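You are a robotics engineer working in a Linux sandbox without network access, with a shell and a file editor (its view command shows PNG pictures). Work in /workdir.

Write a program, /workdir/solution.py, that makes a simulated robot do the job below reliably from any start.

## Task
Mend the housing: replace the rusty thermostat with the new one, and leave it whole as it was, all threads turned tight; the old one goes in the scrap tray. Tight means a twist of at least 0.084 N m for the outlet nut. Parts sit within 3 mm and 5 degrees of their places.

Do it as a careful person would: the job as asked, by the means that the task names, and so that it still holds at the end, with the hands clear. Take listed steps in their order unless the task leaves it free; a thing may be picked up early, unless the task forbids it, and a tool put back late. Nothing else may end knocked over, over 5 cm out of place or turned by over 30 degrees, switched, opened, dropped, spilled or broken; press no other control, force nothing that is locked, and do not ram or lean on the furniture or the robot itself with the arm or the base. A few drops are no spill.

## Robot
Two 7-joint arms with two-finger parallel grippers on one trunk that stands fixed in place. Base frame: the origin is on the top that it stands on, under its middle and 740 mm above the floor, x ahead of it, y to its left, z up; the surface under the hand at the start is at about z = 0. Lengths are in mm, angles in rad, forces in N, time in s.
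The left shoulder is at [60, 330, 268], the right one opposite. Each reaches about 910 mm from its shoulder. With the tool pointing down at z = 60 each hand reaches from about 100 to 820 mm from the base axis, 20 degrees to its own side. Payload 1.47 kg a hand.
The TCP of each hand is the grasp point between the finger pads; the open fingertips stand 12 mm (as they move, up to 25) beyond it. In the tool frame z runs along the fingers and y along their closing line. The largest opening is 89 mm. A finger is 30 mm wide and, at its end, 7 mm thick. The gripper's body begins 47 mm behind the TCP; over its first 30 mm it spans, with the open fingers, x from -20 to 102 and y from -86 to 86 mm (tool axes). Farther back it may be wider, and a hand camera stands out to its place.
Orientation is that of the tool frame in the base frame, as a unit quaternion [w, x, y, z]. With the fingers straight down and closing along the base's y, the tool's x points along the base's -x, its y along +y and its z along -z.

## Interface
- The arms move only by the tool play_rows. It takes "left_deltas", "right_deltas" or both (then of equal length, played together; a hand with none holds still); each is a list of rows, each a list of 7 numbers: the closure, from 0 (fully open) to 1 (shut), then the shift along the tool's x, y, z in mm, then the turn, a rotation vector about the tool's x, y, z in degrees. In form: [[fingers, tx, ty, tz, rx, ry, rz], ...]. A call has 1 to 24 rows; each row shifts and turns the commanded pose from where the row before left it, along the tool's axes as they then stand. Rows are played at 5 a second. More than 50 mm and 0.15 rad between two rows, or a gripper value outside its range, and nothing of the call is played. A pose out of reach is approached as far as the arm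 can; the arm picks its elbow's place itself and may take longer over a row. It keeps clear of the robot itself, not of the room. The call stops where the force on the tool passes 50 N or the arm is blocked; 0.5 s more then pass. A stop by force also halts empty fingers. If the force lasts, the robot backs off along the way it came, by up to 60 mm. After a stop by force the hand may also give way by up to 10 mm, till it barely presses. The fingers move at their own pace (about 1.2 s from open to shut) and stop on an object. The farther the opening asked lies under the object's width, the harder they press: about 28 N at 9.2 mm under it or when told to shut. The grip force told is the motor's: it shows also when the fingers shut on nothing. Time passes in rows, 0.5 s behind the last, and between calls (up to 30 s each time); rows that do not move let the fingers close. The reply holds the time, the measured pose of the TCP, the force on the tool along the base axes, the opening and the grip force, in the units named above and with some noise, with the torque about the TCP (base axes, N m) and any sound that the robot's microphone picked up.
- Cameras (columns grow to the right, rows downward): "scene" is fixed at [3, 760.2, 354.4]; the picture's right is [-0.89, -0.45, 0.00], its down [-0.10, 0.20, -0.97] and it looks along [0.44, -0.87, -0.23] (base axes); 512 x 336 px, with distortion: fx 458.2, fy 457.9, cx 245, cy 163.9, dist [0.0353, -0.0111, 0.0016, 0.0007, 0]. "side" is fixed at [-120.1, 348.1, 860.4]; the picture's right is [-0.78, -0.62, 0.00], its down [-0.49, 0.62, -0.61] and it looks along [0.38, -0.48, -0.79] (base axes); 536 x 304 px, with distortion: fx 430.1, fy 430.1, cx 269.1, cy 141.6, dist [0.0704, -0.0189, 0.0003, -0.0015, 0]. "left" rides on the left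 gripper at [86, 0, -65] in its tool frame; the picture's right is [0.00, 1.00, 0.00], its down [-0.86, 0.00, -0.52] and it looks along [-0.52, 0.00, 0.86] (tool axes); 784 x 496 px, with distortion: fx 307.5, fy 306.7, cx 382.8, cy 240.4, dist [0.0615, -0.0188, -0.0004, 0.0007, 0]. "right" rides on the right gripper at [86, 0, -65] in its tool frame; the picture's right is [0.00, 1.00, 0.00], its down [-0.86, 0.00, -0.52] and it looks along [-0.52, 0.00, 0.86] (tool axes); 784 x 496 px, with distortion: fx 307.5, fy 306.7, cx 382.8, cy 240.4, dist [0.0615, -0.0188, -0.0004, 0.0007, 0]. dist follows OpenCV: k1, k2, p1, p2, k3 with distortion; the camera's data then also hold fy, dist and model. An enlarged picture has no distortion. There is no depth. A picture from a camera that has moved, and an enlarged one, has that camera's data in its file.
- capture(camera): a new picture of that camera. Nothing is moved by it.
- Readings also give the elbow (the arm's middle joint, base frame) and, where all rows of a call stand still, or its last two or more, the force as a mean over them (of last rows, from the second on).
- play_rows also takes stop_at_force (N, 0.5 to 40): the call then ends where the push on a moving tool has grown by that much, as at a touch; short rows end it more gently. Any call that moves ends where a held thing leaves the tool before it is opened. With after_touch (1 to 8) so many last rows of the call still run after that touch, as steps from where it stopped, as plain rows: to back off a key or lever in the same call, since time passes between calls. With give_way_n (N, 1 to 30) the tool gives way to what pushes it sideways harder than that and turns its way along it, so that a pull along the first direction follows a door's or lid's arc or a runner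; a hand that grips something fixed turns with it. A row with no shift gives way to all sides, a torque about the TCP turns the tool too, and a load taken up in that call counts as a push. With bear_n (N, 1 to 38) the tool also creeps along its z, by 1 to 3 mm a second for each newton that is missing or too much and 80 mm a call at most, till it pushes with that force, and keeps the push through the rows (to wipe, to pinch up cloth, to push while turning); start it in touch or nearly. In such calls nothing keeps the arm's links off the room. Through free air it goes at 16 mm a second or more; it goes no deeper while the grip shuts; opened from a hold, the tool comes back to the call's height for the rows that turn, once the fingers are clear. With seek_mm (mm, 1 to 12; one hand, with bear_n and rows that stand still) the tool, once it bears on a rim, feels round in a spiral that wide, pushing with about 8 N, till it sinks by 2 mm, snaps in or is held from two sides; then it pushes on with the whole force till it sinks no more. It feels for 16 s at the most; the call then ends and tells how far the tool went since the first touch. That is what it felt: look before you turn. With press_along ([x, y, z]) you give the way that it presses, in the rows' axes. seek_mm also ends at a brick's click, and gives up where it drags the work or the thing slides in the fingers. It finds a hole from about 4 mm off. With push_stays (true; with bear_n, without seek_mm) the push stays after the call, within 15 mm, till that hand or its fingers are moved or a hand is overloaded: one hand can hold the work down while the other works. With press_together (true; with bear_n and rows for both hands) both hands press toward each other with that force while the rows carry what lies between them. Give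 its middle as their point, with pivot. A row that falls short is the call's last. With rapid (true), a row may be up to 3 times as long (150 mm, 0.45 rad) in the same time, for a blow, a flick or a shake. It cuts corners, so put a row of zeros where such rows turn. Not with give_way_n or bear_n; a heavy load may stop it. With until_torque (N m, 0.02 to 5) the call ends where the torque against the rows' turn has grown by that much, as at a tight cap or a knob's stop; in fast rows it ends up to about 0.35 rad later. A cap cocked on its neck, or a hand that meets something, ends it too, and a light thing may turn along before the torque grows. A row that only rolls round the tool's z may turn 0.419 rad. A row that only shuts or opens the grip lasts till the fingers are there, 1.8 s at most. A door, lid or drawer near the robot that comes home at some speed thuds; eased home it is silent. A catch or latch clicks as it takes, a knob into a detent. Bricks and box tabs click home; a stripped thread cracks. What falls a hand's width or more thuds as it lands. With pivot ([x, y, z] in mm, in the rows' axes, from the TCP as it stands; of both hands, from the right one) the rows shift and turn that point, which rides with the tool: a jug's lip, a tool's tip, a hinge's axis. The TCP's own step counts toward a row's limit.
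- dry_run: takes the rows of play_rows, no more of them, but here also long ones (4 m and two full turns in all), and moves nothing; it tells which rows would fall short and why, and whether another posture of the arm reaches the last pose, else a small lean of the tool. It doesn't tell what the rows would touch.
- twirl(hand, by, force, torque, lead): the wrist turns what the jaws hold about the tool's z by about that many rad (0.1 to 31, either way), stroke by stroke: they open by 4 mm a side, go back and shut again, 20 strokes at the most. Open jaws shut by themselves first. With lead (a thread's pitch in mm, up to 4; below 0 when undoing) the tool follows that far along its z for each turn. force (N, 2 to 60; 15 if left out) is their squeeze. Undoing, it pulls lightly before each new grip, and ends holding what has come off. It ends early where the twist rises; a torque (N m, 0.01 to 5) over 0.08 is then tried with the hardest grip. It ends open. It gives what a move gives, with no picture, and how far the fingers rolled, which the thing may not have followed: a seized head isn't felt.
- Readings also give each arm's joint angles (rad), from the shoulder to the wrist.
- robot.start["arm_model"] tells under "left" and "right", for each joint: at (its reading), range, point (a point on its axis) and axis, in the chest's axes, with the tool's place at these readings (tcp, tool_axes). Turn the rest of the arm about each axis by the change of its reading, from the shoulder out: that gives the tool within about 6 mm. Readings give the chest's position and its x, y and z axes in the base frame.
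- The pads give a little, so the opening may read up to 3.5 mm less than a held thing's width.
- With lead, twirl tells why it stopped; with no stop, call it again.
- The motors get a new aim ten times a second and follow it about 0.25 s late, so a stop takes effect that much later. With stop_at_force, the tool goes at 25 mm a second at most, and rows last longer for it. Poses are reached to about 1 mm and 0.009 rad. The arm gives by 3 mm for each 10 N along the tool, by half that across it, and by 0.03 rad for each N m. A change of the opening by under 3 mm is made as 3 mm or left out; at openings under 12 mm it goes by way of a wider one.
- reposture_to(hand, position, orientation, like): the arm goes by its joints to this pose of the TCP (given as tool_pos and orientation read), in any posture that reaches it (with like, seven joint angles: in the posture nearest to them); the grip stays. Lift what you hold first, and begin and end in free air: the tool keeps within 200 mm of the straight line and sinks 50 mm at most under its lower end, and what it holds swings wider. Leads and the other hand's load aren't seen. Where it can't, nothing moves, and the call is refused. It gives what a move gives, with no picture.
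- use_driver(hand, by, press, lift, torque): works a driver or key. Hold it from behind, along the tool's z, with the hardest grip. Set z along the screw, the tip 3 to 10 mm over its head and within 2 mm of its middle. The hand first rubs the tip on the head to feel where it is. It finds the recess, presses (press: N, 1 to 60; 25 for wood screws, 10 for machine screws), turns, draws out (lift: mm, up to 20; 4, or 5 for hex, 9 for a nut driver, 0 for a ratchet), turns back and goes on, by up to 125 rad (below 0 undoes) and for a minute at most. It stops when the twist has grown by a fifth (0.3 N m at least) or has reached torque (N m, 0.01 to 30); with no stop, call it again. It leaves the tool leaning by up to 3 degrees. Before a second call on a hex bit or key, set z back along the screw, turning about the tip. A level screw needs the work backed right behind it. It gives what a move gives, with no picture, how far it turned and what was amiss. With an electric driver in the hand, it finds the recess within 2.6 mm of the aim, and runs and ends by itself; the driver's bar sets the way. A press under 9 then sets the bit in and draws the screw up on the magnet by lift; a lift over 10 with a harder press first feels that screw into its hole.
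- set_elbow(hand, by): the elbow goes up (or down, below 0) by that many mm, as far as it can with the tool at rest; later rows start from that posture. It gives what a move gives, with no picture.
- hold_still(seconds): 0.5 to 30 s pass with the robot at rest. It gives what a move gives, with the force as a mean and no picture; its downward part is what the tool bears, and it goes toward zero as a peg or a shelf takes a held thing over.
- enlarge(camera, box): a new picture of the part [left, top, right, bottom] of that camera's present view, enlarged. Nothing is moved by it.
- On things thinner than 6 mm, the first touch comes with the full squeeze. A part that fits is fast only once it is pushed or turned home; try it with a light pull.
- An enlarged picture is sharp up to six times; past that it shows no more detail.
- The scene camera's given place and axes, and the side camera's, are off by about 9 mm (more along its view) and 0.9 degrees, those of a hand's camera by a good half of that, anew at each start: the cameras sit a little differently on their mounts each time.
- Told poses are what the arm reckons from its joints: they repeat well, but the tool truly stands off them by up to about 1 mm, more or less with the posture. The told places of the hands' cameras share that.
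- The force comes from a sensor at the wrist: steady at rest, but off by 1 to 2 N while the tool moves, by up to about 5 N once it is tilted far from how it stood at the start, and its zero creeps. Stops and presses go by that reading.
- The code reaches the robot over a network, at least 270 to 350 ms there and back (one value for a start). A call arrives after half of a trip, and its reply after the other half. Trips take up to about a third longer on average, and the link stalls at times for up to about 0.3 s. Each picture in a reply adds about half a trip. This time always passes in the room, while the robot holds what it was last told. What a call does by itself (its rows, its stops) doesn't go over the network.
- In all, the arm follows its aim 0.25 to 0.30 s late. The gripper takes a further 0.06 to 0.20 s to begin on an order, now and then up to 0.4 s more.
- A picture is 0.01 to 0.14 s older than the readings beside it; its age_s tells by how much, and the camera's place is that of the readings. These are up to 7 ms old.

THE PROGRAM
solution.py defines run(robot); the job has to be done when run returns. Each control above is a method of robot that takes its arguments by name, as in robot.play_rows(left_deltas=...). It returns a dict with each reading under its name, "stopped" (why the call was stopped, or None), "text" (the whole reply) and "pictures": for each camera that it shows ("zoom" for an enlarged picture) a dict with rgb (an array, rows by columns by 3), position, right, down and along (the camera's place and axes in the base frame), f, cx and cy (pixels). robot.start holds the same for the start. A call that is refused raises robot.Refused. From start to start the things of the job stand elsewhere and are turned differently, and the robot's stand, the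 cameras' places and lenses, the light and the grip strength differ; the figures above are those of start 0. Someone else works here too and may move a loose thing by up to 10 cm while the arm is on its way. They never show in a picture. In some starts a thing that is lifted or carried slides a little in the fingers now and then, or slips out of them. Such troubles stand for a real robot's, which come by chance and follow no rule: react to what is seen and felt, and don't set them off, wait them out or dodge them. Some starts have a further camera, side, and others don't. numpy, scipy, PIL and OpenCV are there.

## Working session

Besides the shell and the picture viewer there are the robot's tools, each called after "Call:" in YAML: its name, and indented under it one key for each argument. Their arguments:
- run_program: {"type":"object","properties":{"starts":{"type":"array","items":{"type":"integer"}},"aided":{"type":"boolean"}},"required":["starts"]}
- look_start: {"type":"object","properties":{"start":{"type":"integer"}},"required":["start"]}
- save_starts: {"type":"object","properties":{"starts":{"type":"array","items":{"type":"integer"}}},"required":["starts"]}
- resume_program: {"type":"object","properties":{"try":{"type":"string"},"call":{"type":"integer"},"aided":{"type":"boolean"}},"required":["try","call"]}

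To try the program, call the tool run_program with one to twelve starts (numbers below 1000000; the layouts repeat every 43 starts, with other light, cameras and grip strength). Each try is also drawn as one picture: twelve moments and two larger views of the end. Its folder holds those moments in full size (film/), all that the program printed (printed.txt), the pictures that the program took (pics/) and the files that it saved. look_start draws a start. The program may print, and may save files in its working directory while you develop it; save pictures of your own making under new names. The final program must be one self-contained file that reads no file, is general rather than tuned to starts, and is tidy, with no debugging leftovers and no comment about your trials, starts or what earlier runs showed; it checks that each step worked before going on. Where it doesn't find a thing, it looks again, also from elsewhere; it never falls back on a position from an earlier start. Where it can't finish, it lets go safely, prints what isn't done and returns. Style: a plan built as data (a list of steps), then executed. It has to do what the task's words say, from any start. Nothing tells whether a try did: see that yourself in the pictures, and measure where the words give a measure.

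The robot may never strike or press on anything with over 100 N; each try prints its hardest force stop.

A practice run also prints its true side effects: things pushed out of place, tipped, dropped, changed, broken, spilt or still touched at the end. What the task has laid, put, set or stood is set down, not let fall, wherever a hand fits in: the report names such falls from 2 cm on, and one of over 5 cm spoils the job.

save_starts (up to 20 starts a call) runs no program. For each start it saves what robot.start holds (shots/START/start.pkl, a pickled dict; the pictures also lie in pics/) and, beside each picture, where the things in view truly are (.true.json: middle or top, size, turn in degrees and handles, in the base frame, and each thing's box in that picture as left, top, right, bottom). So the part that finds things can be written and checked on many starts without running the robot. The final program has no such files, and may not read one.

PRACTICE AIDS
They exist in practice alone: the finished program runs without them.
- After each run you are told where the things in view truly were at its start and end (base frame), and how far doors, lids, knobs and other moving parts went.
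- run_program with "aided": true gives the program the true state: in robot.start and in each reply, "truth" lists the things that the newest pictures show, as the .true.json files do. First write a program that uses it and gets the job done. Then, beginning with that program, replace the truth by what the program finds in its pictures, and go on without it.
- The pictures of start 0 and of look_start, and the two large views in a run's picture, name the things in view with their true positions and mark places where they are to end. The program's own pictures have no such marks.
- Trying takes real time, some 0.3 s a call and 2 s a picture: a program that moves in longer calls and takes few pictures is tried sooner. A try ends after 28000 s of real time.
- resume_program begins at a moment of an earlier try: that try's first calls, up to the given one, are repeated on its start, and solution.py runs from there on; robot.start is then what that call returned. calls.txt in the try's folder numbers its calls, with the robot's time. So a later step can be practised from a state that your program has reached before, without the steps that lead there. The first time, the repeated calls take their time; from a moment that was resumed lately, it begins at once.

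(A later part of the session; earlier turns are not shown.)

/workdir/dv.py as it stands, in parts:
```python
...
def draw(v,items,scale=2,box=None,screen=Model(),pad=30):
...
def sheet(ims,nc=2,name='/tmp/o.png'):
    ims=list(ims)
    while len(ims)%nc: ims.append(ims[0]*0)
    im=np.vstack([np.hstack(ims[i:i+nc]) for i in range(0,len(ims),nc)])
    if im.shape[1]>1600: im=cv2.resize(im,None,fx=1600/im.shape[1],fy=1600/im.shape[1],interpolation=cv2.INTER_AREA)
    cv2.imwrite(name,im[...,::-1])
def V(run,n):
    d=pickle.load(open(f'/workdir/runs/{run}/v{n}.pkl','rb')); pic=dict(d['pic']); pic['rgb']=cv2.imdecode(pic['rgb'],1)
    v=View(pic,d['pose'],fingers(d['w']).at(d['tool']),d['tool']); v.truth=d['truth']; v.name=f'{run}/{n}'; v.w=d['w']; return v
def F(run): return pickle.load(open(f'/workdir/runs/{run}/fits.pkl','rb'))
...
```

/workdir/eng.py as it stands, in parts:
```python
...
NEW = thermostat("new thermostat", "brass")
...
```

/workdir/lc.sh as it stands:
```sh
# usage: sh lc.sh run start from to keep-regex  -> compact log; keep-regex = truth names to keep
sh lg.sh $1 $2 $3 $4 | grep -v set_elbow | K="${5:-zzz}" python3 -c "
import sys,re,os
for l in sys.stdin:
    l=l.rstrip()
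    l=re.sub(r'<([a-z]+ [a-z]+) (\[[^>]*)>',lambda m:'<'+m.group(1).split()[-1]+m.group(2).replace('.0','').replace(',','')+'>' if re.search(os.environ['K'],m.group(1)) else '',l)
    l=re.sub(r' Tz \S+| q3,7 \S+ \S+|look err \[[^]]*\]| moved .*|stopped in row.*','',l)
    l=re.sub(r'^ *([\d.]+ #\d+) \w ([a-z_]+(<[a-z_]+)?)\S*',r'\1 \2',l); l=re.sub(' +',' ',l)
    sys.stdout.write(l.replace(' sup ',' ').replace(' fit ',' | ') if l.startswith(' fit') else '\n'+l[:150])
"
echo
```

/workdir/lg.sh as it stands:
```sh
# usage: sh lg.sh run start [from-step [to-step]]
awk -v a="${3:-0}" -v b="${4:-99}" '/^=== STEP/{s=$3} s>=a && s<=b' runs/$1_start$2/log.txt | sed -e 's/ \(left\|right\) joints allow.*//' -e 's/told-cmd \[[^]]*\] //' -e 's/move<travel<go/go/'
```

```bash
cd /workdir && for s in 20 31; do sh lc.sh 020 $s 3 3 new | cut -c1-250; done; python3 - <<'E'
from dv import *
ims=[]
for run in ('020_start20','020_start31'):
    for k,nm,p,s,g in F(run):
        if nm.startswith('fallen'): ims.append(draw(V(run,k),[(NEW.fallen.model,p)],pad=20))
sheet(ims[:4],4)
E
```

```text
=== STEP 3 find the new thermostat and stand it up after call 18 t 42.5 cpu 17
47.2 #19 go<locate [667.5 -70.9 205.0 y96.3 t0.0] F [0.1, 0.0, -0.1] w 88.8
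 #21 <thermostat[461 -125 22] 21 64>  | new thermostat [813.5 -2.4 0.5 y-93.3 t0.1] 0.17
53.1 #22 go<locate [639.1 -83.0 300.0 y-156.9 t0.0] F [0.1, 0.2, 0.3] w 88.8
 #23 <thermostat[461 -125 22] 21 64>  | new thermostat [806.6 -11.5 0.0 y-93.4 t0.0] 0.00
57.3 #24 go<locate [550.4 29.4 340.0 y106.3 t0.1] F [-0.1, 0.2, 0.0] w 88.8
 #25 <thermostat[461 -125 22] 21 64>  | model [462.6 -125.4 0.0 y-4.4 t0.0] 0.76
61.0 #26 go<locate [462.6 -125.4 205.0 y106.5 t0.0] F [0.3, -0.3, 0.1] w 72.0
 #27 <thermostat[461 -125 22] 21 64>  | model [464.2 -125.4 -2.2 y-4.0 t0.0] 0.78 | model [462.6 -140.6 0.5 y-49.2 t0.0] 0.37 | model [452.1 -122.9 -1.1 y-51.5 t0.0] 0.35
66.3 #28 go<grasp [469.6 -125.8 81.6 y176.0 t25.0] F [-0.4, 0.5, -0.3] w 72.0
 #29 <thermostat[461 -125 22] 21 64>  | fallen new thermostat [464.9 -126.4 -0.7 y-7.1 t0.0] 0.83
68.0 #30 move<grasp [470.4 -127.1 73.6 y172.9 t25.0] F [-0.2, 0.9, 0.3] w 72.0
70.8 #31 feel<grasp [470.3 -127.1 36.6 y172.9 t25.0] F [0.0, 0.1, 0.3] w 72.0
73.0 #32 grip<grasp [470.3 -127.1 36.6 y172.9 t25.0] F [-0.5, 0.3, 0.5] w 53.1
75.3 #33 feel<lift [470.2 -127.1 61.5 y172.9 t25.0] F [-0.2, 0.0, -0.4] w 53.1
79.2 #34 go<set_down [541.9 -269.0 80.5 y172.8 t141.0] F [0.9, 0.2, -0.6] w 53.1
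 #35 <thermostat[552 -270 66] 6 4>  | fallen new thermostat [572.6 -272.5 58.8 y-6.2 t62.4] 0.94
80.9 #36 move<set_down [540.3 -268.4 77.7 y172.0 t139.4] F [0.6, -0.2, -0.4] w 53.1
83.3 #37 feel<set_down [540.3 -268.4 49.7 y172.0 t139.4] F [0.6, 0.3, -0.4] w 53.1
86.0 #38 feel<set_down [540.3 -268.3 36.1 y172.0 t139.4] F [0.7, 0.0, 0.4] w 53.1 
87.5 #39 grip<back_off [540.3 -268.3 36.1 y172.0 t139.4] F [0.5, 0.1, 0.1] w 72.0
88.9 #40 move<back_off [540.2 -268.4 81.0 y172.0 t139.4] F [0.3, 0.0, 0.2] w 72.0
91.6 #41 go<locate [550.0 -270.0 205.0 y172.0 t0.1] F [0.4, 0.4, 0.1] w 72.0
 #42 <thermostat[552 -270 21] 4 0>  | model [552.8 -270.4 3.0 y2.4 t0.1] 0.91 | model [552.8 -270.3 2.8 y164.8 t0.1] 0.76 | model [546.9 -277.5 0.3 y34.0 t0.0] 0.26 | model [548.4 -270.2 0.0 y-3.5 t0.0] 0.38 | model [561.0 -267.6 1.3 y20.4 t0.1] 0.27
done: find the new thermostat and stand it up

=== STEP 3 find the new thermostat and stand it up after call 12 t 33.0 cpu 12
38.0 #13 go<locate [261.1 100.0 205.0 y114.9 t0.0] F [0.2, 0.1, -0.5] w 88.8
 #14 <thermostat[263 97 22] -63 64>  | model [266.1 100.4 -1.5 y30.9 t0.0] 0.35 | model [274.3 118.0 -0.2 y15.7 t0.0] 0.18 | model [257.0 103.2 -0.0 y72.2 t0.1] 0.33 | model [266.3 99.8 -2.3 y20.6 t0.0] 0.68 | model [257.2 79.8 -0.6 y-67.6 t0.0] 0.39
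41.9 #15 go<locate [266.3 99.7 205.0 y114.9 t0.0] F [0.2, -0.1, 0.0] w 72.0
 #16 <thermostat[263 97 22] -63 64>  | model [266.1 99.7 -2.2 y20.8 t0.0] 0.71 | model [253.0 102.9 -1.0 y-177.0 t0.1] 0.36 | model [262.0 108.6 0.2 y59.3 t0.0] 0.35
47.7 #17 go<grasp [271.2 101.6 81.6 y-159.2 t25.0] F [0.0, -0.1, -0.2] w 72.0
 #18 <thermostat[263 97 22] -63 64>  | fallen new thermostat [266.0 99.2 -0.6 y22.8 t0.0] 0.93
49.3 #19 move<grasp [271.1 101.4 73.6 y-157.2 t25.0] F [0.4, 0.4, -0.2] w 72.0
52.1 #20 feel<grasp [271.1 101.3 36.6 y-157.2 t25.0] F [0.7, 0.6, -0.2] w 72.0
54.3 #21 grip<grasp [271.1 101.3 36.6 y-157.2 t25.0] F [0.5, 0.3, 0.0] w 52.8
56.6 #22 feel<lift [271.1 101.4 61.6 y-157.2 t25.0] F [0.4, 0.3, -0.7] w 52.8
61.3 #23 go<set_down [293.5 -80.0 80.5 y-142.3 t141.0] F [0.1, -0.4, -0.8] w 52.8
 #25 <thermostat[300 -75 66] -42 0>  | fallen new thermostat [317.5 -60.9 59.8 y37.5 t63.8] 1.00
64.5 #26 move<set_down [293.1 -80.6 77.1 y-141.8 t140.8] F [0.2, 0.0, -0.6] w 52.8
67.0 #27 feel<set_down [293.1 -80.6 49.1 y-141.8 t140.8] F [0.3, -0.2, -1.0] w 52.8
69.9 #28 feel<set_down [293.1 -80.6 34.9 y-141.8 t140.8] F [-0.1, -0.3, -0.3] w 52.8 
71.5 #29 grip<back_off [293.1 -80.6 34.9 y-141.8 t140.8] F [0.1, -0.1, -0.3] w 71.6
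73.0 #30 move<back_off [293.1 -80.6 79.9 y-141.8 t140.8] F [0.4, -0.2, -0.5] w 71.6
76.0 #31 go<locate [300.0 -75.0 205.0 y-141.8 t0.0] F [0.2, 0.2, -0.4] w 71.6
 #33 <thermostat[300 -75 21] -42 0>  | model [300.7 -73.7 2.3 y137.3 t0.1] 0.96 | model [287.8 -77.4 -1.1 y108.8 t0.1] 0.30 | model [300.4 -73.8 1.2 y52.3 t0.1] 0.74 | model [300.4 -74.0 -0.9 y85.4 t0.0] 0.41 | model [287.3 -76.1 -0.4 y176.4 t0.1] 0.
done: find the new thermostat and stand it up
```

View /tmp/o.png

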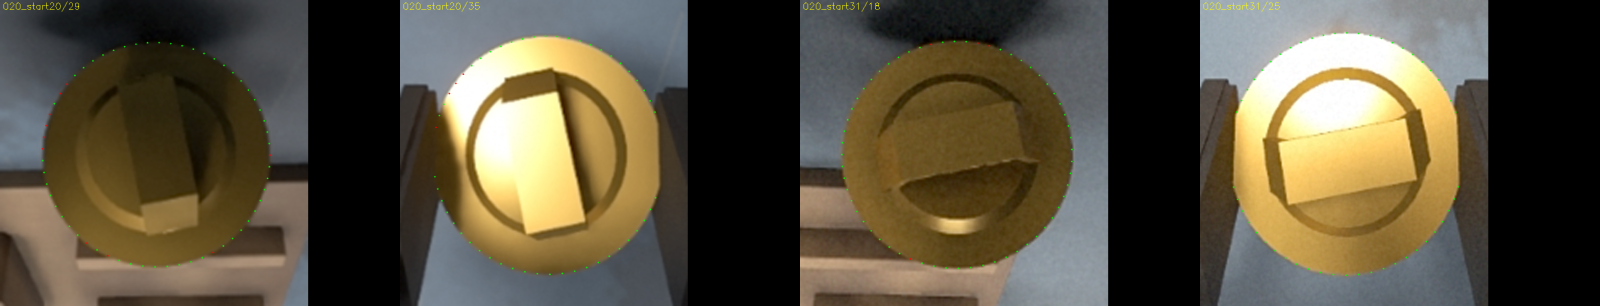

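```bash
cd /workdir && cat mk.sh && wc -l src/*.py && cat src/40_job.py
```

```text
# usage: sh mk.sh [final | 'python lines']
cat src/00_head.py src/10_solids.py src/20_view.py src/25_parts.py src/30_arm.py src/40_job.py > eng.py
if [ "$1" = final ]; then cp eng.py solution.py; else cat eng.py src/90_debug.py > solution.py; printf '%s\n' "$1" >> solution.py; fi
python3 -c "import solution"
   83 src/00_head.py
  198 src/10_solids.py
  209 src/20_view.py
   96 src/25_parts.py
  182 src/30_arm.py
  639 src/40_job.py
   93 src/90_debug.py
 1500 total
# ---------------------------------------------------------------- the job

SEEN = 0.5              # the least share of its edges that a part must show
PITCH = 1.25            # of the studs' thread
STROKE = 240.0
TIGHT = 0.084
ON_TABLE = (2, 2, 0.5, 0.2, 0.2, 2)
IN_HAND = (0.6, 0.6, 4, 2, 2, 2)
ASIDES = ((0, 0), (0, 0), (0.8, 0), (-0.8, 0), (0, 0.8), (0, -0.8))


def levelled(pose, z=0.0):
    return upright(*pose[:2, 3], z, yaw_of(pose))


def alike(pose, other, period):
    """The pose turned by whole periods until it stands most nearly like the other."""
    turned = yaw_of(other) - yaw_of(pose)
    return pose @ upright(0, 0, 0, turned - wrap(turned, period))


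def mismatch(part, pose, other):
    """How far a part's holes, or else its middle, lie apart at two poses, along each axis."""
    marks = [(-STUD, 0, 0), (STUD, 0, 0)] if part.period == 360 else [(0, 0, 0)]
    return np.abs(apply(pose, marks) - apply(other, marks)).max(axis=0)


class Job:
    """What is known of the work, and the steps that change it."""

    def __init__(self, robot):
        self.arms = [Arm(robot, side) for side in ("left", "right")]
        self.arm = None
        self.table = TableMap()
        self.poses = {}                 # where each thing was last seen
        self.scores = {}                # how well it showed while the table was surveyed
        self.seated = {RUSTY, GASKET, OUTLET, *NUTS}
        self.held, self.hold = None, None       # the part in the hand and its pose in tool axes

    # ---- seeing

    def pose(self, part):
        if part is self.held:
            return self.arm.pose @ self.hold
        return self.poses[HOUSING] @ part.seat if part in self.seated else self.poses[part]

    def loose(self):
        """The parts that are known to stand on the table."""
        return [part for part in self.poses if part not in (HOUSING, TRAY, self.held, *self.seated)]

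    def assembly(self):
        """The housing with all that sits on it."""
        return HOUSING.model + total(part.model.at(part.seat) for part in self.seated)

    def screen(self, view, part):
        """Whatever may stand in front of a part."""
        others = [p for p in (HOUSING, *self.seated) if p is not part]
        models = [p.model.blind().at(self.pose(p)) for p in others]
        if self.held not in (None, part):
            models.append(self.held.model.blind().at(view.tool @ self.hold))
        return total(models)

    def follow(self, part, view, guess=None, spread=ON_TABLE):
        """Measure a part that is about where it is expected. Returns its pose, or None."""
        if guess is None:
            guess = levelled(self.pose(part), 0 if part is HOUSING else self.pose(part)[2, 3])
        pose, support = fit(part.model, guess, [view], spread, self.screen(view, part), (10, 5, 3, 2, 2))
        return pose if support >= SEEN else None

    def follow_housing(self, view):
        pose = self.follow(HOUSING, view)
        if pose is None:
            raise Setback("the housing is not where it was")
        self.poses[HOUSING] = pose

    def sighting(self, part, view, around, radius, slack=1.0):
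        """Where a picture shows a loose thing best, how well, and whether upright or fallen."""
        taken = [(self.poses[nut], 10) for nut in self.loose() if nut in NUTS and nut is not part]
        if part is not TRAY and TRAY in self.poses:
            taken.append((self.poses[TRAY], 90))
        screen = self.screen(view, part) if HOUSING in self.poses else Model()
        found = [(*recognise(view, form, form.model + form.alone, around, radius, screen, slack, taken), form)
                 for form in (part, part.fallen) if form]
        return max(found, key=lambda entry: entry[1] - 0.1 * (entry[2] is not part))

    def spot(self, part, view, around, radius, slack=1.0, least=SEEN):
        """Look for a thing on the table. Returns how well it showed, or 0."""
        form = part
        if part is HOUSING:
            pose, score = recognise(view, part, self.assembly(), around, radius, slack=slack)
            if score >= least and not self.seated & {OUTLET, GASKET}:
                pose = alike(pose, self.poses[HOUSING], 180)
        else:
            pose, score, form = self.sighting(part, view, around, radius, slack)
        if score < least:
            return 0
        self.poses.pop(part.fallen, None)
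        self.poses[part] = self.poses[form] = levelled(pose)
        return score

    def lookouts(self, part):
        """Tool poses to look for a thing from, with the middle and radius of the search."""
        arm, housing = self.arm, self.poses[HOUSING][:3, 3]
        if part in self.poses:
            place = self.poses[part][:3, 3]
            yield self.above(place, TRAVEL_HEIGHT), place, 130
            yield self.above(place, 300, arm.easy_yaw(place)), place, 220
        middle = (housing + arm.shoulder) / 2
        for place in (housing, middle + 0.3 * (housing - middle)):
            for roll in (-110, 0, 110):
                yield self.above(place, 340, arm.easy_yaw(place) + roll), place, 450

    def locate(self, part):
        """Go over a thing and find it, from elsewhere if need be."""
        for lookout, around, radius in self.lookouts(part):
            self.go(lookout)
            view = self.arm.look()
            if part is not HOUSING and self.spot(part, view, around, radius):
                return view
            pose = self.follow(part, view) if part in self.poses and radius < 300 else None
            if pose is not None:
                self.poses[part] = pose
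                return view
            if part is HOUSING and self.spot(part, view, around, radius):
                return view
        raise Setback(f"the {part.name} is nowhere to be seen")

    def follow_hold(self, view):
        """Measure how the held part sits in the hand."""
        self.check_hold()
        pose = self.follow(self.held, view, view.tool @ self.hold, IN_HAND)
        if pose is None:
            pose = self.follow(self.held, view, shifted(view.tool @ self.hold, dz=-6), IN_HAND)
        if pose is not None and mismatch(self.held, pose, view.tool @ self.hold).max() > 0.5:
            self.hold = inverse(view.tool) @ pose

    def check_hold(self):
        if self.held and self.arm.width < self.held.width - 5:
            part, self.poses[self.held] = self.held, levelled(self.pose(self.held))
            self.held = None
            raise Setback(f"the {part.name} has slipped out of the fingers")

    # ---- moving about

    def above(self, place, height, yaw=None):
        """A tool pose over a place, or as near it as the arm reaches."""
        arm = self.arm
        if yaw is None:
            roll = wrap(yaw_of(arm.pose) - arm.easy_yaw(place))
            yaw = arm.easy_yaw(place) + np.clip(roll, -130, 130)
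        way = np.subtract(place[:2], arm.shoulder[:2])
        limit = math.sqrt(680 ** 2 - (height + 225 - arm.shoulder[2]) ** 2)
        return pointing_down((*arm.shoulder[:2] + unit(way) * np.clip(length(way), 170, limit), height), yaw)

    def off_robot(self):
        """The cells of the table that are clear of the robot's own feet."""
        feet = [arm.shoulder for arm in self.arms] + [np.array([20.0, 0.0])]
        return np.min([self.table.distance(foot) for foot in feet], axis=0) > 100

    def head_room(self):
        """For each cell of the table, how far it is from anything that may be tall."""
        table = self.table
        free = table.bare | table.low | (table.distance(self.poses[HOUSING][:3, 3]) < 100)
        return table.room(free & self.off_robot())

    def obstacles(self):
        """For each kind of thing in the hand's way, how far each cell is from it, and its height."""
        table, outlet_on = self.table, OUTLET in self.seated
        found = [(self.head_room(), 300), (table.room(table.bare), 32), (np.zeros(table.SHAPE), 0),
                 (table.distance(self.poses[HOUSING][:3, 3]) - 60, 138 if outlet_on else STUD_TOP)]
        if OUTLET in self.loose():
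            found.append((table.distance(self.poses[OUTLET][:3, 3]) - 60, 75))
        return [(np.maximum(distance, 0), height) for distance, height in found]

    def go(self, goal):
        """Travel to a pose, and high up if something tall may stand on the way."""
        way = np.linspace(self.arm.pose[:2, 3], goal[:2, 3], 20)
        height = TRAVEL_HEIGHT
        if length(way[-1] - way[0]) > 60 and self.table.at(self.head_room(), way).min() < 25:
            far = np.linalg.norm(way - self.arm.shoulder[:2], axis=1).max()
            height = np.clip(math.sqrt(max(695 ** 2 - far ** 2, 0)) + self.arm.shoulder[2] - 225, height, 345)
        try:
            self.arm.travel(goal, height)
        finally:
            self.check_hold()

    def ease(self, tool, obstacles):
        """How comfortable a tool pose is for the arm, and how clear the hand keeps of things."""
        balls, roll = apply(tool, HAND[:, :3]), abs(self.arm.roll(tool))
        gaps = np.min([np.hypot(self.table.at(distance, balls[:, :2]), np.maximum(balls[:, 2] - height, 0))
                       for distance, height in obstacles], axis=0) - HAND[:, 3]
        return (np.minimum(gaps, 30).sum() + 3 * np.minimum(gaps, 0).sum() - 0.1 * roll
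                - 5 * max(0, roll - EASY_ROLL) - 500 * (not self.arm.reaches(shifted(tool, dz=45))))

    def easiest(self, part, pose, hold):
        """Of the tool poses that have a part at a pose or one that looks the same, the easiest."""
        obstacles = self.obstacles()
        tools = [pose @ upright(0, 0, 0, turn) @ inverse(hold) for turn in np.arange(0, 360, part.period)]
        return max(tools, key=lambda tool: self.ease(tool, obstacles))

    def nearest(self, part, pose, hold):
        """Of the same poses, the one that needs the least turn of the hand."""
        return alike(pose, self.arm.pose @ hold, part.period) @ inverse(hold)

    def free_spot(self, part):
        """A place on the bare table where a part can be set down and fetched again; big parts choose first."""
        table = self.table
        away, reach = table.distance(self.poses[HOUSING][:3, 3]), table.distance(self.arm.shoulder)
        room = np.min([distance for distance, height in self.obstacles() if height > 50], axis=0)
        free = table.bare & self.off_robot() & (away > 88)
        for other in self.loose():
            free &= table.distance(self.poses[other][:3, 3]) > other.radius
        for claimant in [big for big in (OUTLET, GASKET) if big in self.seated or big is part] + [part]:
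            spare = table.room(free) - claimant.radius
            score = (2 * np.minimum(spare, 25) + 4 * np.minimum(spare, 0) + np.minimum(room, 90) - 0.15 * away
                     - 500 * ((reach < 220) | (reach > 620)))
            spot = table.cells[np.unravel_index(np.argmax(score), score.shape)]
            free &= table.distance(spot) > claimant.radius
            if claimant is part:
                return spot

    def best_turn(self, spot, hold, obstacles):
        """The easiest pose to set a held thing down in at a spot, and how easy it is."""
        now = yaw_of(self.arm.pose @ hold)
        places = [upright(*spot, 0, now + turn) for turn in range(-180, 180, 15)]
        rated = [(self.ease(place @ inverse(hold), obstacles) - 0.1 * abs(wrap(yaw_of(place) - now)), place)
                 for place in places]
        return max(rated, key=lambda entry: entry[0])

    def put_away(self):
        """Set the held part down on the bare table."""
        _, place = self.best_turn(self.free_spot(self.held), self.hold, self.obstacles())
        self.set_down(place)

    # ---- handling

    def grasp(self, part, grasp=None, choose=None):
        """Find a part and shut the fingers on it."""
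        arm, seated = self.arm, part in self.seated
        hold = inverse(part.grasp if grasp is None else grasp)
        arm.opening = part.opening
        view = self.locate(HOUSING if seated else part)
        if part.fallen in self.poses:
            raise Setback(f"the {part.name} lies on its side")
        pose = self.measure(part, view) if seated else self.poses[part]
        self.go(shifted((choose or self.easiest)(part, pose, hold), dz=part.hover))
        view = arm.look()
        if seated:
            self.follow_housing(view)
        pose = self.measure(part, view, pose)
        tool = self.nearest(part, pose, hold)
        arm.move(shifted(tool, dz=part.hover - 8))
        if arm.feel(tool, 5) and arm.pose[2, 3] > max(tool[2, 3], FINGERTIP) + 2.5:
            raise Setback(f"the fingers met something on the way to the {part.name}")
        self.hold = inverse(arm.pose) @ tool @ hold
        if tool[2, 3] < FINGERTIP:
            arm.move(shifted(arm.pose, dz=-1))
        arm.grip(0)
        if abs(arm.width - part.width) > 3:
            raise Setback(f"the fingers have not got the {part.name}")

    def measure(self, part, view, guess=None):
        """The pose of a part that stands on the table or sits on the housing; a nut may be anywhere on its stud."""
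        place, on_stud = self.pose(part), part in NUTS and part in self.seated
        if part not in self.seated:
            place = levelled(place, self.poses[HOUSING][2, 3])
        start = upright(*place[:3, 3], yaw_of(place if guess is None else guess))
        guesses = [start @ upright(0, 0, z, turn) for z in ((0, 4, 8) if on_stud else [0])
                   for turn in ((0, 20, 40) if part in NUTS else [0])]
        spread = (2, 2, 0.5, 0.2, 0.2, 5)
        if part in self.seated:
            spread = (0.3, 0.3, 2, 0.2, 0.2, 8) if on_stud else (1, 1, 1, 0.2, 0.2, 5)
        screen = self.screen(view, part)
        pose, support = max((fit(part.model, guess, [view], spread, screen, (8, 5, 3, 2, 2)) for guess in guesses),
                            key=lambda result: result[1])
        if support < SEEN:
            raise Setback(f"the {part.name} is not where it was")
        if on_stud:
            return upright(*place[:2, 3], max(place[2, 3], pose[2, 3]), yaw_of(pose))
        return levelled(pose, place[2, 3])

    def lift(self, part, height):
        """Draw the gripped part straight up, gently."""
        self.held = part
        self.seated.discard(part)
        stuck = self.arm.feel(shifted(self.arm.pose, dz=height), 12)
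        self.check_hold()
        if stuck:
            raise Setback(f"the {part.name} sticks")

    def set_down(self, place):
        """Lower the held part to a pose until it touches, and let go."""
< truncated lines 306-311 >
...4), 3.5, step=2)
        self.check_hold()
        if touched and arm.pose[2, 3] > max(tool[2, 3], FINGERTIP) + 5:
            self.table.bare &= self.table.distance(place[:3, 3]) > 50
            raise Setback(f"something is in the way of the {part.name}")
        self.let_go(place)

    def let_go(self, place):
        part, self.held = self.held, None
        self.poses[part] = place
        self.back_off(part)

    def back_off(self, part):
        self.arm.grip(part.opening)
        self.arm.move(shifted(self.arm.pose, dz=part.hover), step=20)

    def line_up(self, height, aside):
        """Bring the held part exactly over its seat by sight. Returns the tool's pose at the seat."""
        arm, part = self.arm, self.held
        for count in range(4):
            seat = levelled(self.poses[HOUSING], self.poses[HOUSING][2, 3]) @ part.seat
            tool = shifted(self.nearest(part, seat, self.hold), *aside)
            goal = shifted(tool, dz=height)
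            if count == 3 or (mismatch(part, goal @ self.hold, self.pose(part)) < (0.35, 0.35, 1)).all():
                break
            arm.move(goal, step=15)
            view = arm.look()
            self.follow_hold(view)
            self.follow_housing(view)
        return tool

    def insert(self, depth, choose=None):
        """Lower the held part onto the housing until it is at most that far over its seat."""
        arm, part = self.arm, self.held
        tool = (choose or self.easiest)(part, self.poses[HOUSING] @ part.seat, self.hold)
        self.go(shifted(tool, dz=(148 if OUTLET in self.seated else 116) - part.seat[2, 3]))
        view = arm.look()
        self.follow_hold(view)
        self.follow_housing(view)
        for aside in ASIDES:
            tool = self.line_up(part.entry + 4, aside)
            arm.feel(shifted(tool, dz=depth - 4), 4, step=2)
            if part in NUTS and arm.pose[2, 3] - tool[2, 3] >= depth:
                arm.seek()
            self.check_hold()
            if arm.pose[2, 3] - tool[2, 3] < depth:
                return
            arm.move(shifted(arm.pose, dz=tool[2, 3] + part.entry + 7 - arm.pose[2, 3]), step=4)
        raise Setback(f"the {part.name} does not go onto its seat")

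    def regrip(self, sweep):
        """Rows that let go of a nut, turn the hand by a sweep and take the nut again."""
        arm, count = self.arm, math.ceil(abs(sweep) / 24)
        arm.opening = 21
        rows = [arm.row()] + [arm.row(turn=(0, 0, -sweep / count))] * count
        arm.opening = 0
        return rows + [arm.row()]

    def stroke(self, sweep, step=24.0, pitch=PITCH):
        """Rows that turn the held nut along its thread; below 0 is clockwise from above."""
        count = round(abs(sweep) / step)
        rises = np.diff(np.round(np.linspace(0, pitch * sweep / 360, count + 1), 1))
        return [self.arm.row((0, 0, -rise), (0, 0, -sweep / count)) for rise in rises]

    def start_of_stroke(self, sweep):
        """A chooser of the grasp on a nut that leaves the wrist room for a stroke."""
        def choose(part, pose, hold):
            tools = [pose @ upright(0, 0, 0, turn) @ inverse(hold) for turn in np.arange(0, 360, part.period)]
            return min(tools, key=lambda tool: abs(self.arm.roll(tool) + sweep / 2))
        return choose

    # ---- the steps

    def find_housing(self):
        for x, pitch in ((370, 20), (460, 0), (400, 40)):
            for arm in self.arms:
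                arm.travel(pointing_down((x, arm.sign * 150, 380), arm.sign * 15, pitch), 340)
                self.survey(arm.look())
            if HOUSING in self.poses:
                return
        raise Setback("the housing is nowhere to be seen")

    def survey(self, view):
        """Note the bare table in a picture, and the things that it shows better than any before."""
        self.table.add(view)
        for part in (TRAY, NEW) if self.arm else (HOUSING, TRAY, NEW):
            best = self.scores.get(part, SEEN)
            score = self.spot(part, view, (450, 0), 480, slack=3, least=best)
            if score:
                self.scores[part] = score

    def choose_arm(self):
        """The nearer arm on the side of the gasket's tab works; the other waits out of the way."""
        def cost(arm):
            x, y, _ = apply(inverse(self.poses[HOUSING]), arm.shoulder)
            return y > 0, math.hypot(x, y)
        self.arm, idle = sorted(self.arms, key=cost)
        position = idle.shoulder + (430, -20 * idle.sign, 230)
        idle.move(pointing_down(position, idle.easy_yaw(position) - idle.sign * 135))

    def calibrate(self):
        """Find how the camera truly sits on the hand, from views of the housing all round."""
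        arm, model, told, seen = self.arm, self.assembly(), [], []
        arm.mount = np.eye(4)
        for roll in (-120, 0, 120):
            place = self.poses[HOUSING][:3, 3]
            arm.travel(pointing_down((*place[:2], 215), arm.easy_yaw(place) + arm.sign * roll), 340)
            view = arm.look()
            pose, score = recognise(view, HOUSING, model, place, 130, slack=3)
            if score < SEEN:
                self.locate(HOUSING)
                raise Setback("the housing is not where it was")
            pose, _ = fit(model, pose, [view], (2, 2, 3, 0.7, 0.7, 1), reaches=(6, 3, 2, 2, 2))
            self.poses[HOUSING] = levelled(pose)
            told.append(view.pose)
            seen.append(inverse(view.pose) @ pose)
            self.survey(view)

        def misfit(x):
            marks, twist = oblong(70, -100, 100, -100, 100), CAMERA[2, :3] @ x[6:]
            return np.append([apply(camera @ pose_of(x[3:6], x[6:]) @ housing, marks)
                              - apply(upright(x[0], x[1], 0, x[2]), marks) for camera, housing in zip(told, seen)], twist)

        housing = self.poses[HOUSING]
        result = least_squares(misfit, [*housing[:2, 3], yaw_of(housing)] + [0] * 6)
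        if np.abs(result.fun).max() > 1.2:
            raise Setback("the views of the housing disagree")
        arm.mount = pose_of(result.x[3:6], result.x[6:])
        self.poses[HOUSING] = upright(*result.x[:2], 0, result.x[2])

    def stand_up(self, part):
        """Find a thermostat; if it lies on its side, pinch its rim and swing it onto its foot."""
        self.locate(part)
        fallen = part.fallen
        if fallen not in self.poses:
            return
        obstacles, spot = self.obstacles(), self.free_spot(fallen)

        def merit(grasp):
            hold = inverse(grasp) @ FALLEN
            strain = 0.01 * ((180 - tilt_of(grasp)) ** 2 + (180 - tilt_of(hold)) ** 2)
            return self.ease(self.poses[fallen] @ grasp, obstacles) + self.best_turn(spot, hold, obstacles)[0] - strain

        grasps = [pointing_down(FALLEN_RIM, yaw, pitch) @ pose_of((0, 0, -13))
                  for yaw, pitches in ((180, (-5, -15, -25)), (0, (40, 50, 60))) for pitch in pitches]
        self.grasp(fallen, max(grasps, key=merit))
        self.lift(fallen, 25)
        _, place = self.best_turn(spot, self.hold @ FALLEN, obstacles)
        self.set_down(place @ inverse(FALLEN))
        del self.poses[fallen]
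        self.poses[part] = place
        self.locate(part)
        if fallen in self.poses:
            raise Setback(f"the {part.name} has fallen over again")

    def unscrew(self, part):
        arm = self.arm
        if part in self.seated:
            self.grasp(part, choose=self.start_of_stroke(STROKE))
            for count in range(16):
                arm.play((self.regrip(-STROKE) if count else []) + self.stroke(STROKE))
                if count >= 9:
                    before = arm.pose
                    if not arm.feel(shifted(before, dz=7), 3.5, step=1.5):
                        break
                    arm.move(before)
            else:
                raise Setback(f"the {part.name} does not come off")
            self.lift(part, 10)
        self.lay_aside(part)

    def lay_aside(self, part):
        if part in self.seated:
            self.grasp(part)
            self.lift(part, part.entry + 6)
        if part is self.held:
            self.put_away()
        self.locate(part)

    def take_off_outlet(self):
        """The gasket tends to cling to the outlet: it is given time to peel off while the studs still guide it."""
        if OUTLET in self.seated:
            self.grasp(OUTLET)
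            for rise, looks in ((12, 8), (14, 20)):
                self.lift(OUTLET, rise)
                for _ in range(looks):
                    self.arm.wait(8)
                    if self.gasket_lies(self.arm.look(False)):
                        break
            self.lift(OUTLET, 14)
        self.lay_aside(OUTLET)

    def gasket_lies(self, view):
        self.follow_housing(view)
        seat = self.pose(GASKET)
        _, support = fit(GASKET.model, seat, [view], (1, 1, 0.3, 0.3, 0.3, 1), self.screen(view, GASKET), (5, 3, 2, 2))
        return support > 0.62

    def tray_place(self, grasp):
        """Where in the tray the old thermostat can be set with this grasp, or None."""
        arm, tray = self.arm, levelled(self.poses[TRAY])
        towards = apply(inverse(tray), arm.shoulder)[:2]
        for limit in (15, 25, 34):
            x, y, _ = apply(tray, (*np.clip(towards, -limit, limit), 0))
            place = upright(x, y, 4, arm.easy_yaw((x, y)) - yaw_of(grasp))
            if all(arm.reaches(shifted(place, dz=dz) @ grasp) for dz in (0, 45)):
                return place
        return None

    def scrap(self):
        self.locate(TRAY)
        grasps = [leaning_grasp(pitch) for pitch in (0, 15, 25, 35, 42, 48)]
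        self.grasp(RUSTY, next((g for g in grasps if self.tray_place(g) is not None), grasps[-1]))
        self.lift(RUSTY, 42)
        place = self.tray_place(inverse(self.hold))
        if place is None:
            raise Setback("the scrap tray is out of reach")
        self.go(shifted(place, dz=45) @ inverse(self.hold))
        if self.follow(TRAY, self.arm.look()) is None:
            raise Setback("the scrap tray is not where it was")
        self.set_down(place)
        self.follow(RUSTY, self.arm.look())

    def put_on(self, part, depth=1.5):
        """Fetch a part and set it on the housing, at most depth over its seat."""
        self.grasp(part)
        view = self.arm.look(free=False)
        self.poses[part] = view.tool @ self.hold
        self.hold = inverse(view.tool) @ alike(self.measure(part, view), self.poses[part], part.period)
        self.lift(part, 15)
        self.insert(depth, self.start_of_stroke(-STROKE) if part in NUTS else None)
        self.let_go(self.poses[HOUSING] @ part.seat)
        self.seated.add(part)
        view = self.arm.look()
        self.follow_housing(view)
        self.measure(part, view)

    def screw_on(self, part):
        arm = self.arm
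        if part not in self.seated:
            self.put_on(part, 10.5)
        self.grasp(part, choose=self.start_of_stroke(-STROKE))
        home, lowest = yaw_of(arm.pose), (self.pose(part) @ part.grasp)[2, 3] + 1
        for _ in range(16):
            back = 60 * round(((home - yaw_of(arm.pose) + 30) % 360 - 30) / 60)
            if back:
                arm.play(self.regrip(back))
            height = arm.pose[2, 3] - lowest
            rows = self.stroke(-STROKE, 24 if height > 2.5 else 10, PITCH if height > 0 else 0)
            if arm.play(rows, until_torque=0.1) and self.tighten():
                break
        else:
            raise Setback(f"the {part.name} does not get tight")
        self.back_off(part)
        view = arm.look()
        self.follow_housing(view)
        if self.measure(part, view)[2, 3] > self.pose(part)[2, 3] + 3:
            self.unscrew(part)
            raise Setback(f"the {part.name} has jammed above its seat")

    def tighten(self):
        """Turn the held nut on by small steps until it is tight, or its corners spread the jaws.

        A light push keeps the housing from turning along. Returns whether the nut is tight."""
        arm, twists = self.arm, []
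        arm.play([arm.row((0, 0, 1.5))])
        for _ in range(16):
            arm.play(self.stroke(-3, 1))
            twists.append(arm.twist())
            if len(twists) > 1 and (min(twists[-2:]) > 1.5 * TIGHT or arm.width > 14.1):
                break
        arm.play([arm.row((0, 0, -1.5))])
        print("twists", np.round(twists, 3))
        return max(map(min, zip(twists, twists[1:]))) > 1.15 * TIGHT

    def withdraw(self):
        self.arm.travel(self.above(self.poses[HOUSING][:3, 3], 260))

    def recover(self):
        """Get the hand clear and empty after a setback, and see where the housing is."""
        arm = self.arm
        if arm is None:
            return
        if self.held is None:
            arm.grip(max(arm.opening, min(arm.width + 12, FULL_OPENING)))
        if arm.pose[2, 3] < 170:
            arm.feel(arm.raised(arm.pose, min(arm.pose[2, 3] + 60, 180)), 12)
        self.check_hold()
        if self.held:
            self.put_away()
        self.locate(HOUSING)
        for part in (NEW, RUSTY):
            if part.fallen in self.poses:
                self.stand_up(part)


def leaning_grasp(pitch):
    """A grasp on a thermostat's bridge with the fingers leaning, their lower corner just clear of it."""
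    slope = max(math.tan(math.radians(pitch)), 1e-6)
    middle = (min(30 * math.cos(math.radians(pitch)), 10 / slope) - 10 * slope) / 2
    return pointing_down((middle, 0, 31.3), 0, pitch) @ pose_of((15, 0, -25))


PLAN = [
    ("find the housing", Job.find_housing),
    ("choose the arm", Job.choose_arm),
    ("calibrate the hand camera", Job.calibrate),
    ("find the new thermostat and stand it up", Job.stand_up, NEW),
    ("take off the first nut", Job.unscrew, NUTS[0]),
    ("take off the second nut", Job.unscrew, NUTS[1]),
    ("take off the outlet", Job.take_off_outlet),
    ("take off the gasket", Job.lay_aside, GASKET),
    ("put the rusty thermostat in the scrap tray", Job.scrap),
    ("seat the new thermostat", Job.put_on, NEW),
    ("put the gasket back", Job.put_on, GASKET),
    ("put the outlet back", Job.put_on, OUTLET),
    ("screw on the first nut", Job.screw_on, NUTS[0]),
    ("screw on the second nut", Job.screw_on, NUTS[1]),
    ("check that the first nut is still tight", Job.screw_on, NUTS[0]),
    ("take the hand away", Job.withdraw),
]


def attempt(job, title, action, *parts):
    for count in range(5):
        try:
            if count:
                job.recover()
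            action(job, *parts)
            print("done:", title)
            return True
        except Setback as setback:
            print(f"setback ({title}): {setback}")
    return False


def run(robot):
    job = Job(robot)
    for index, step in enumerate(PLAN):
        if not attempt(job, *step):
            print("NOT DONE:", "; ".join(title for title, *_ in PLAN[index:]))
            return
```

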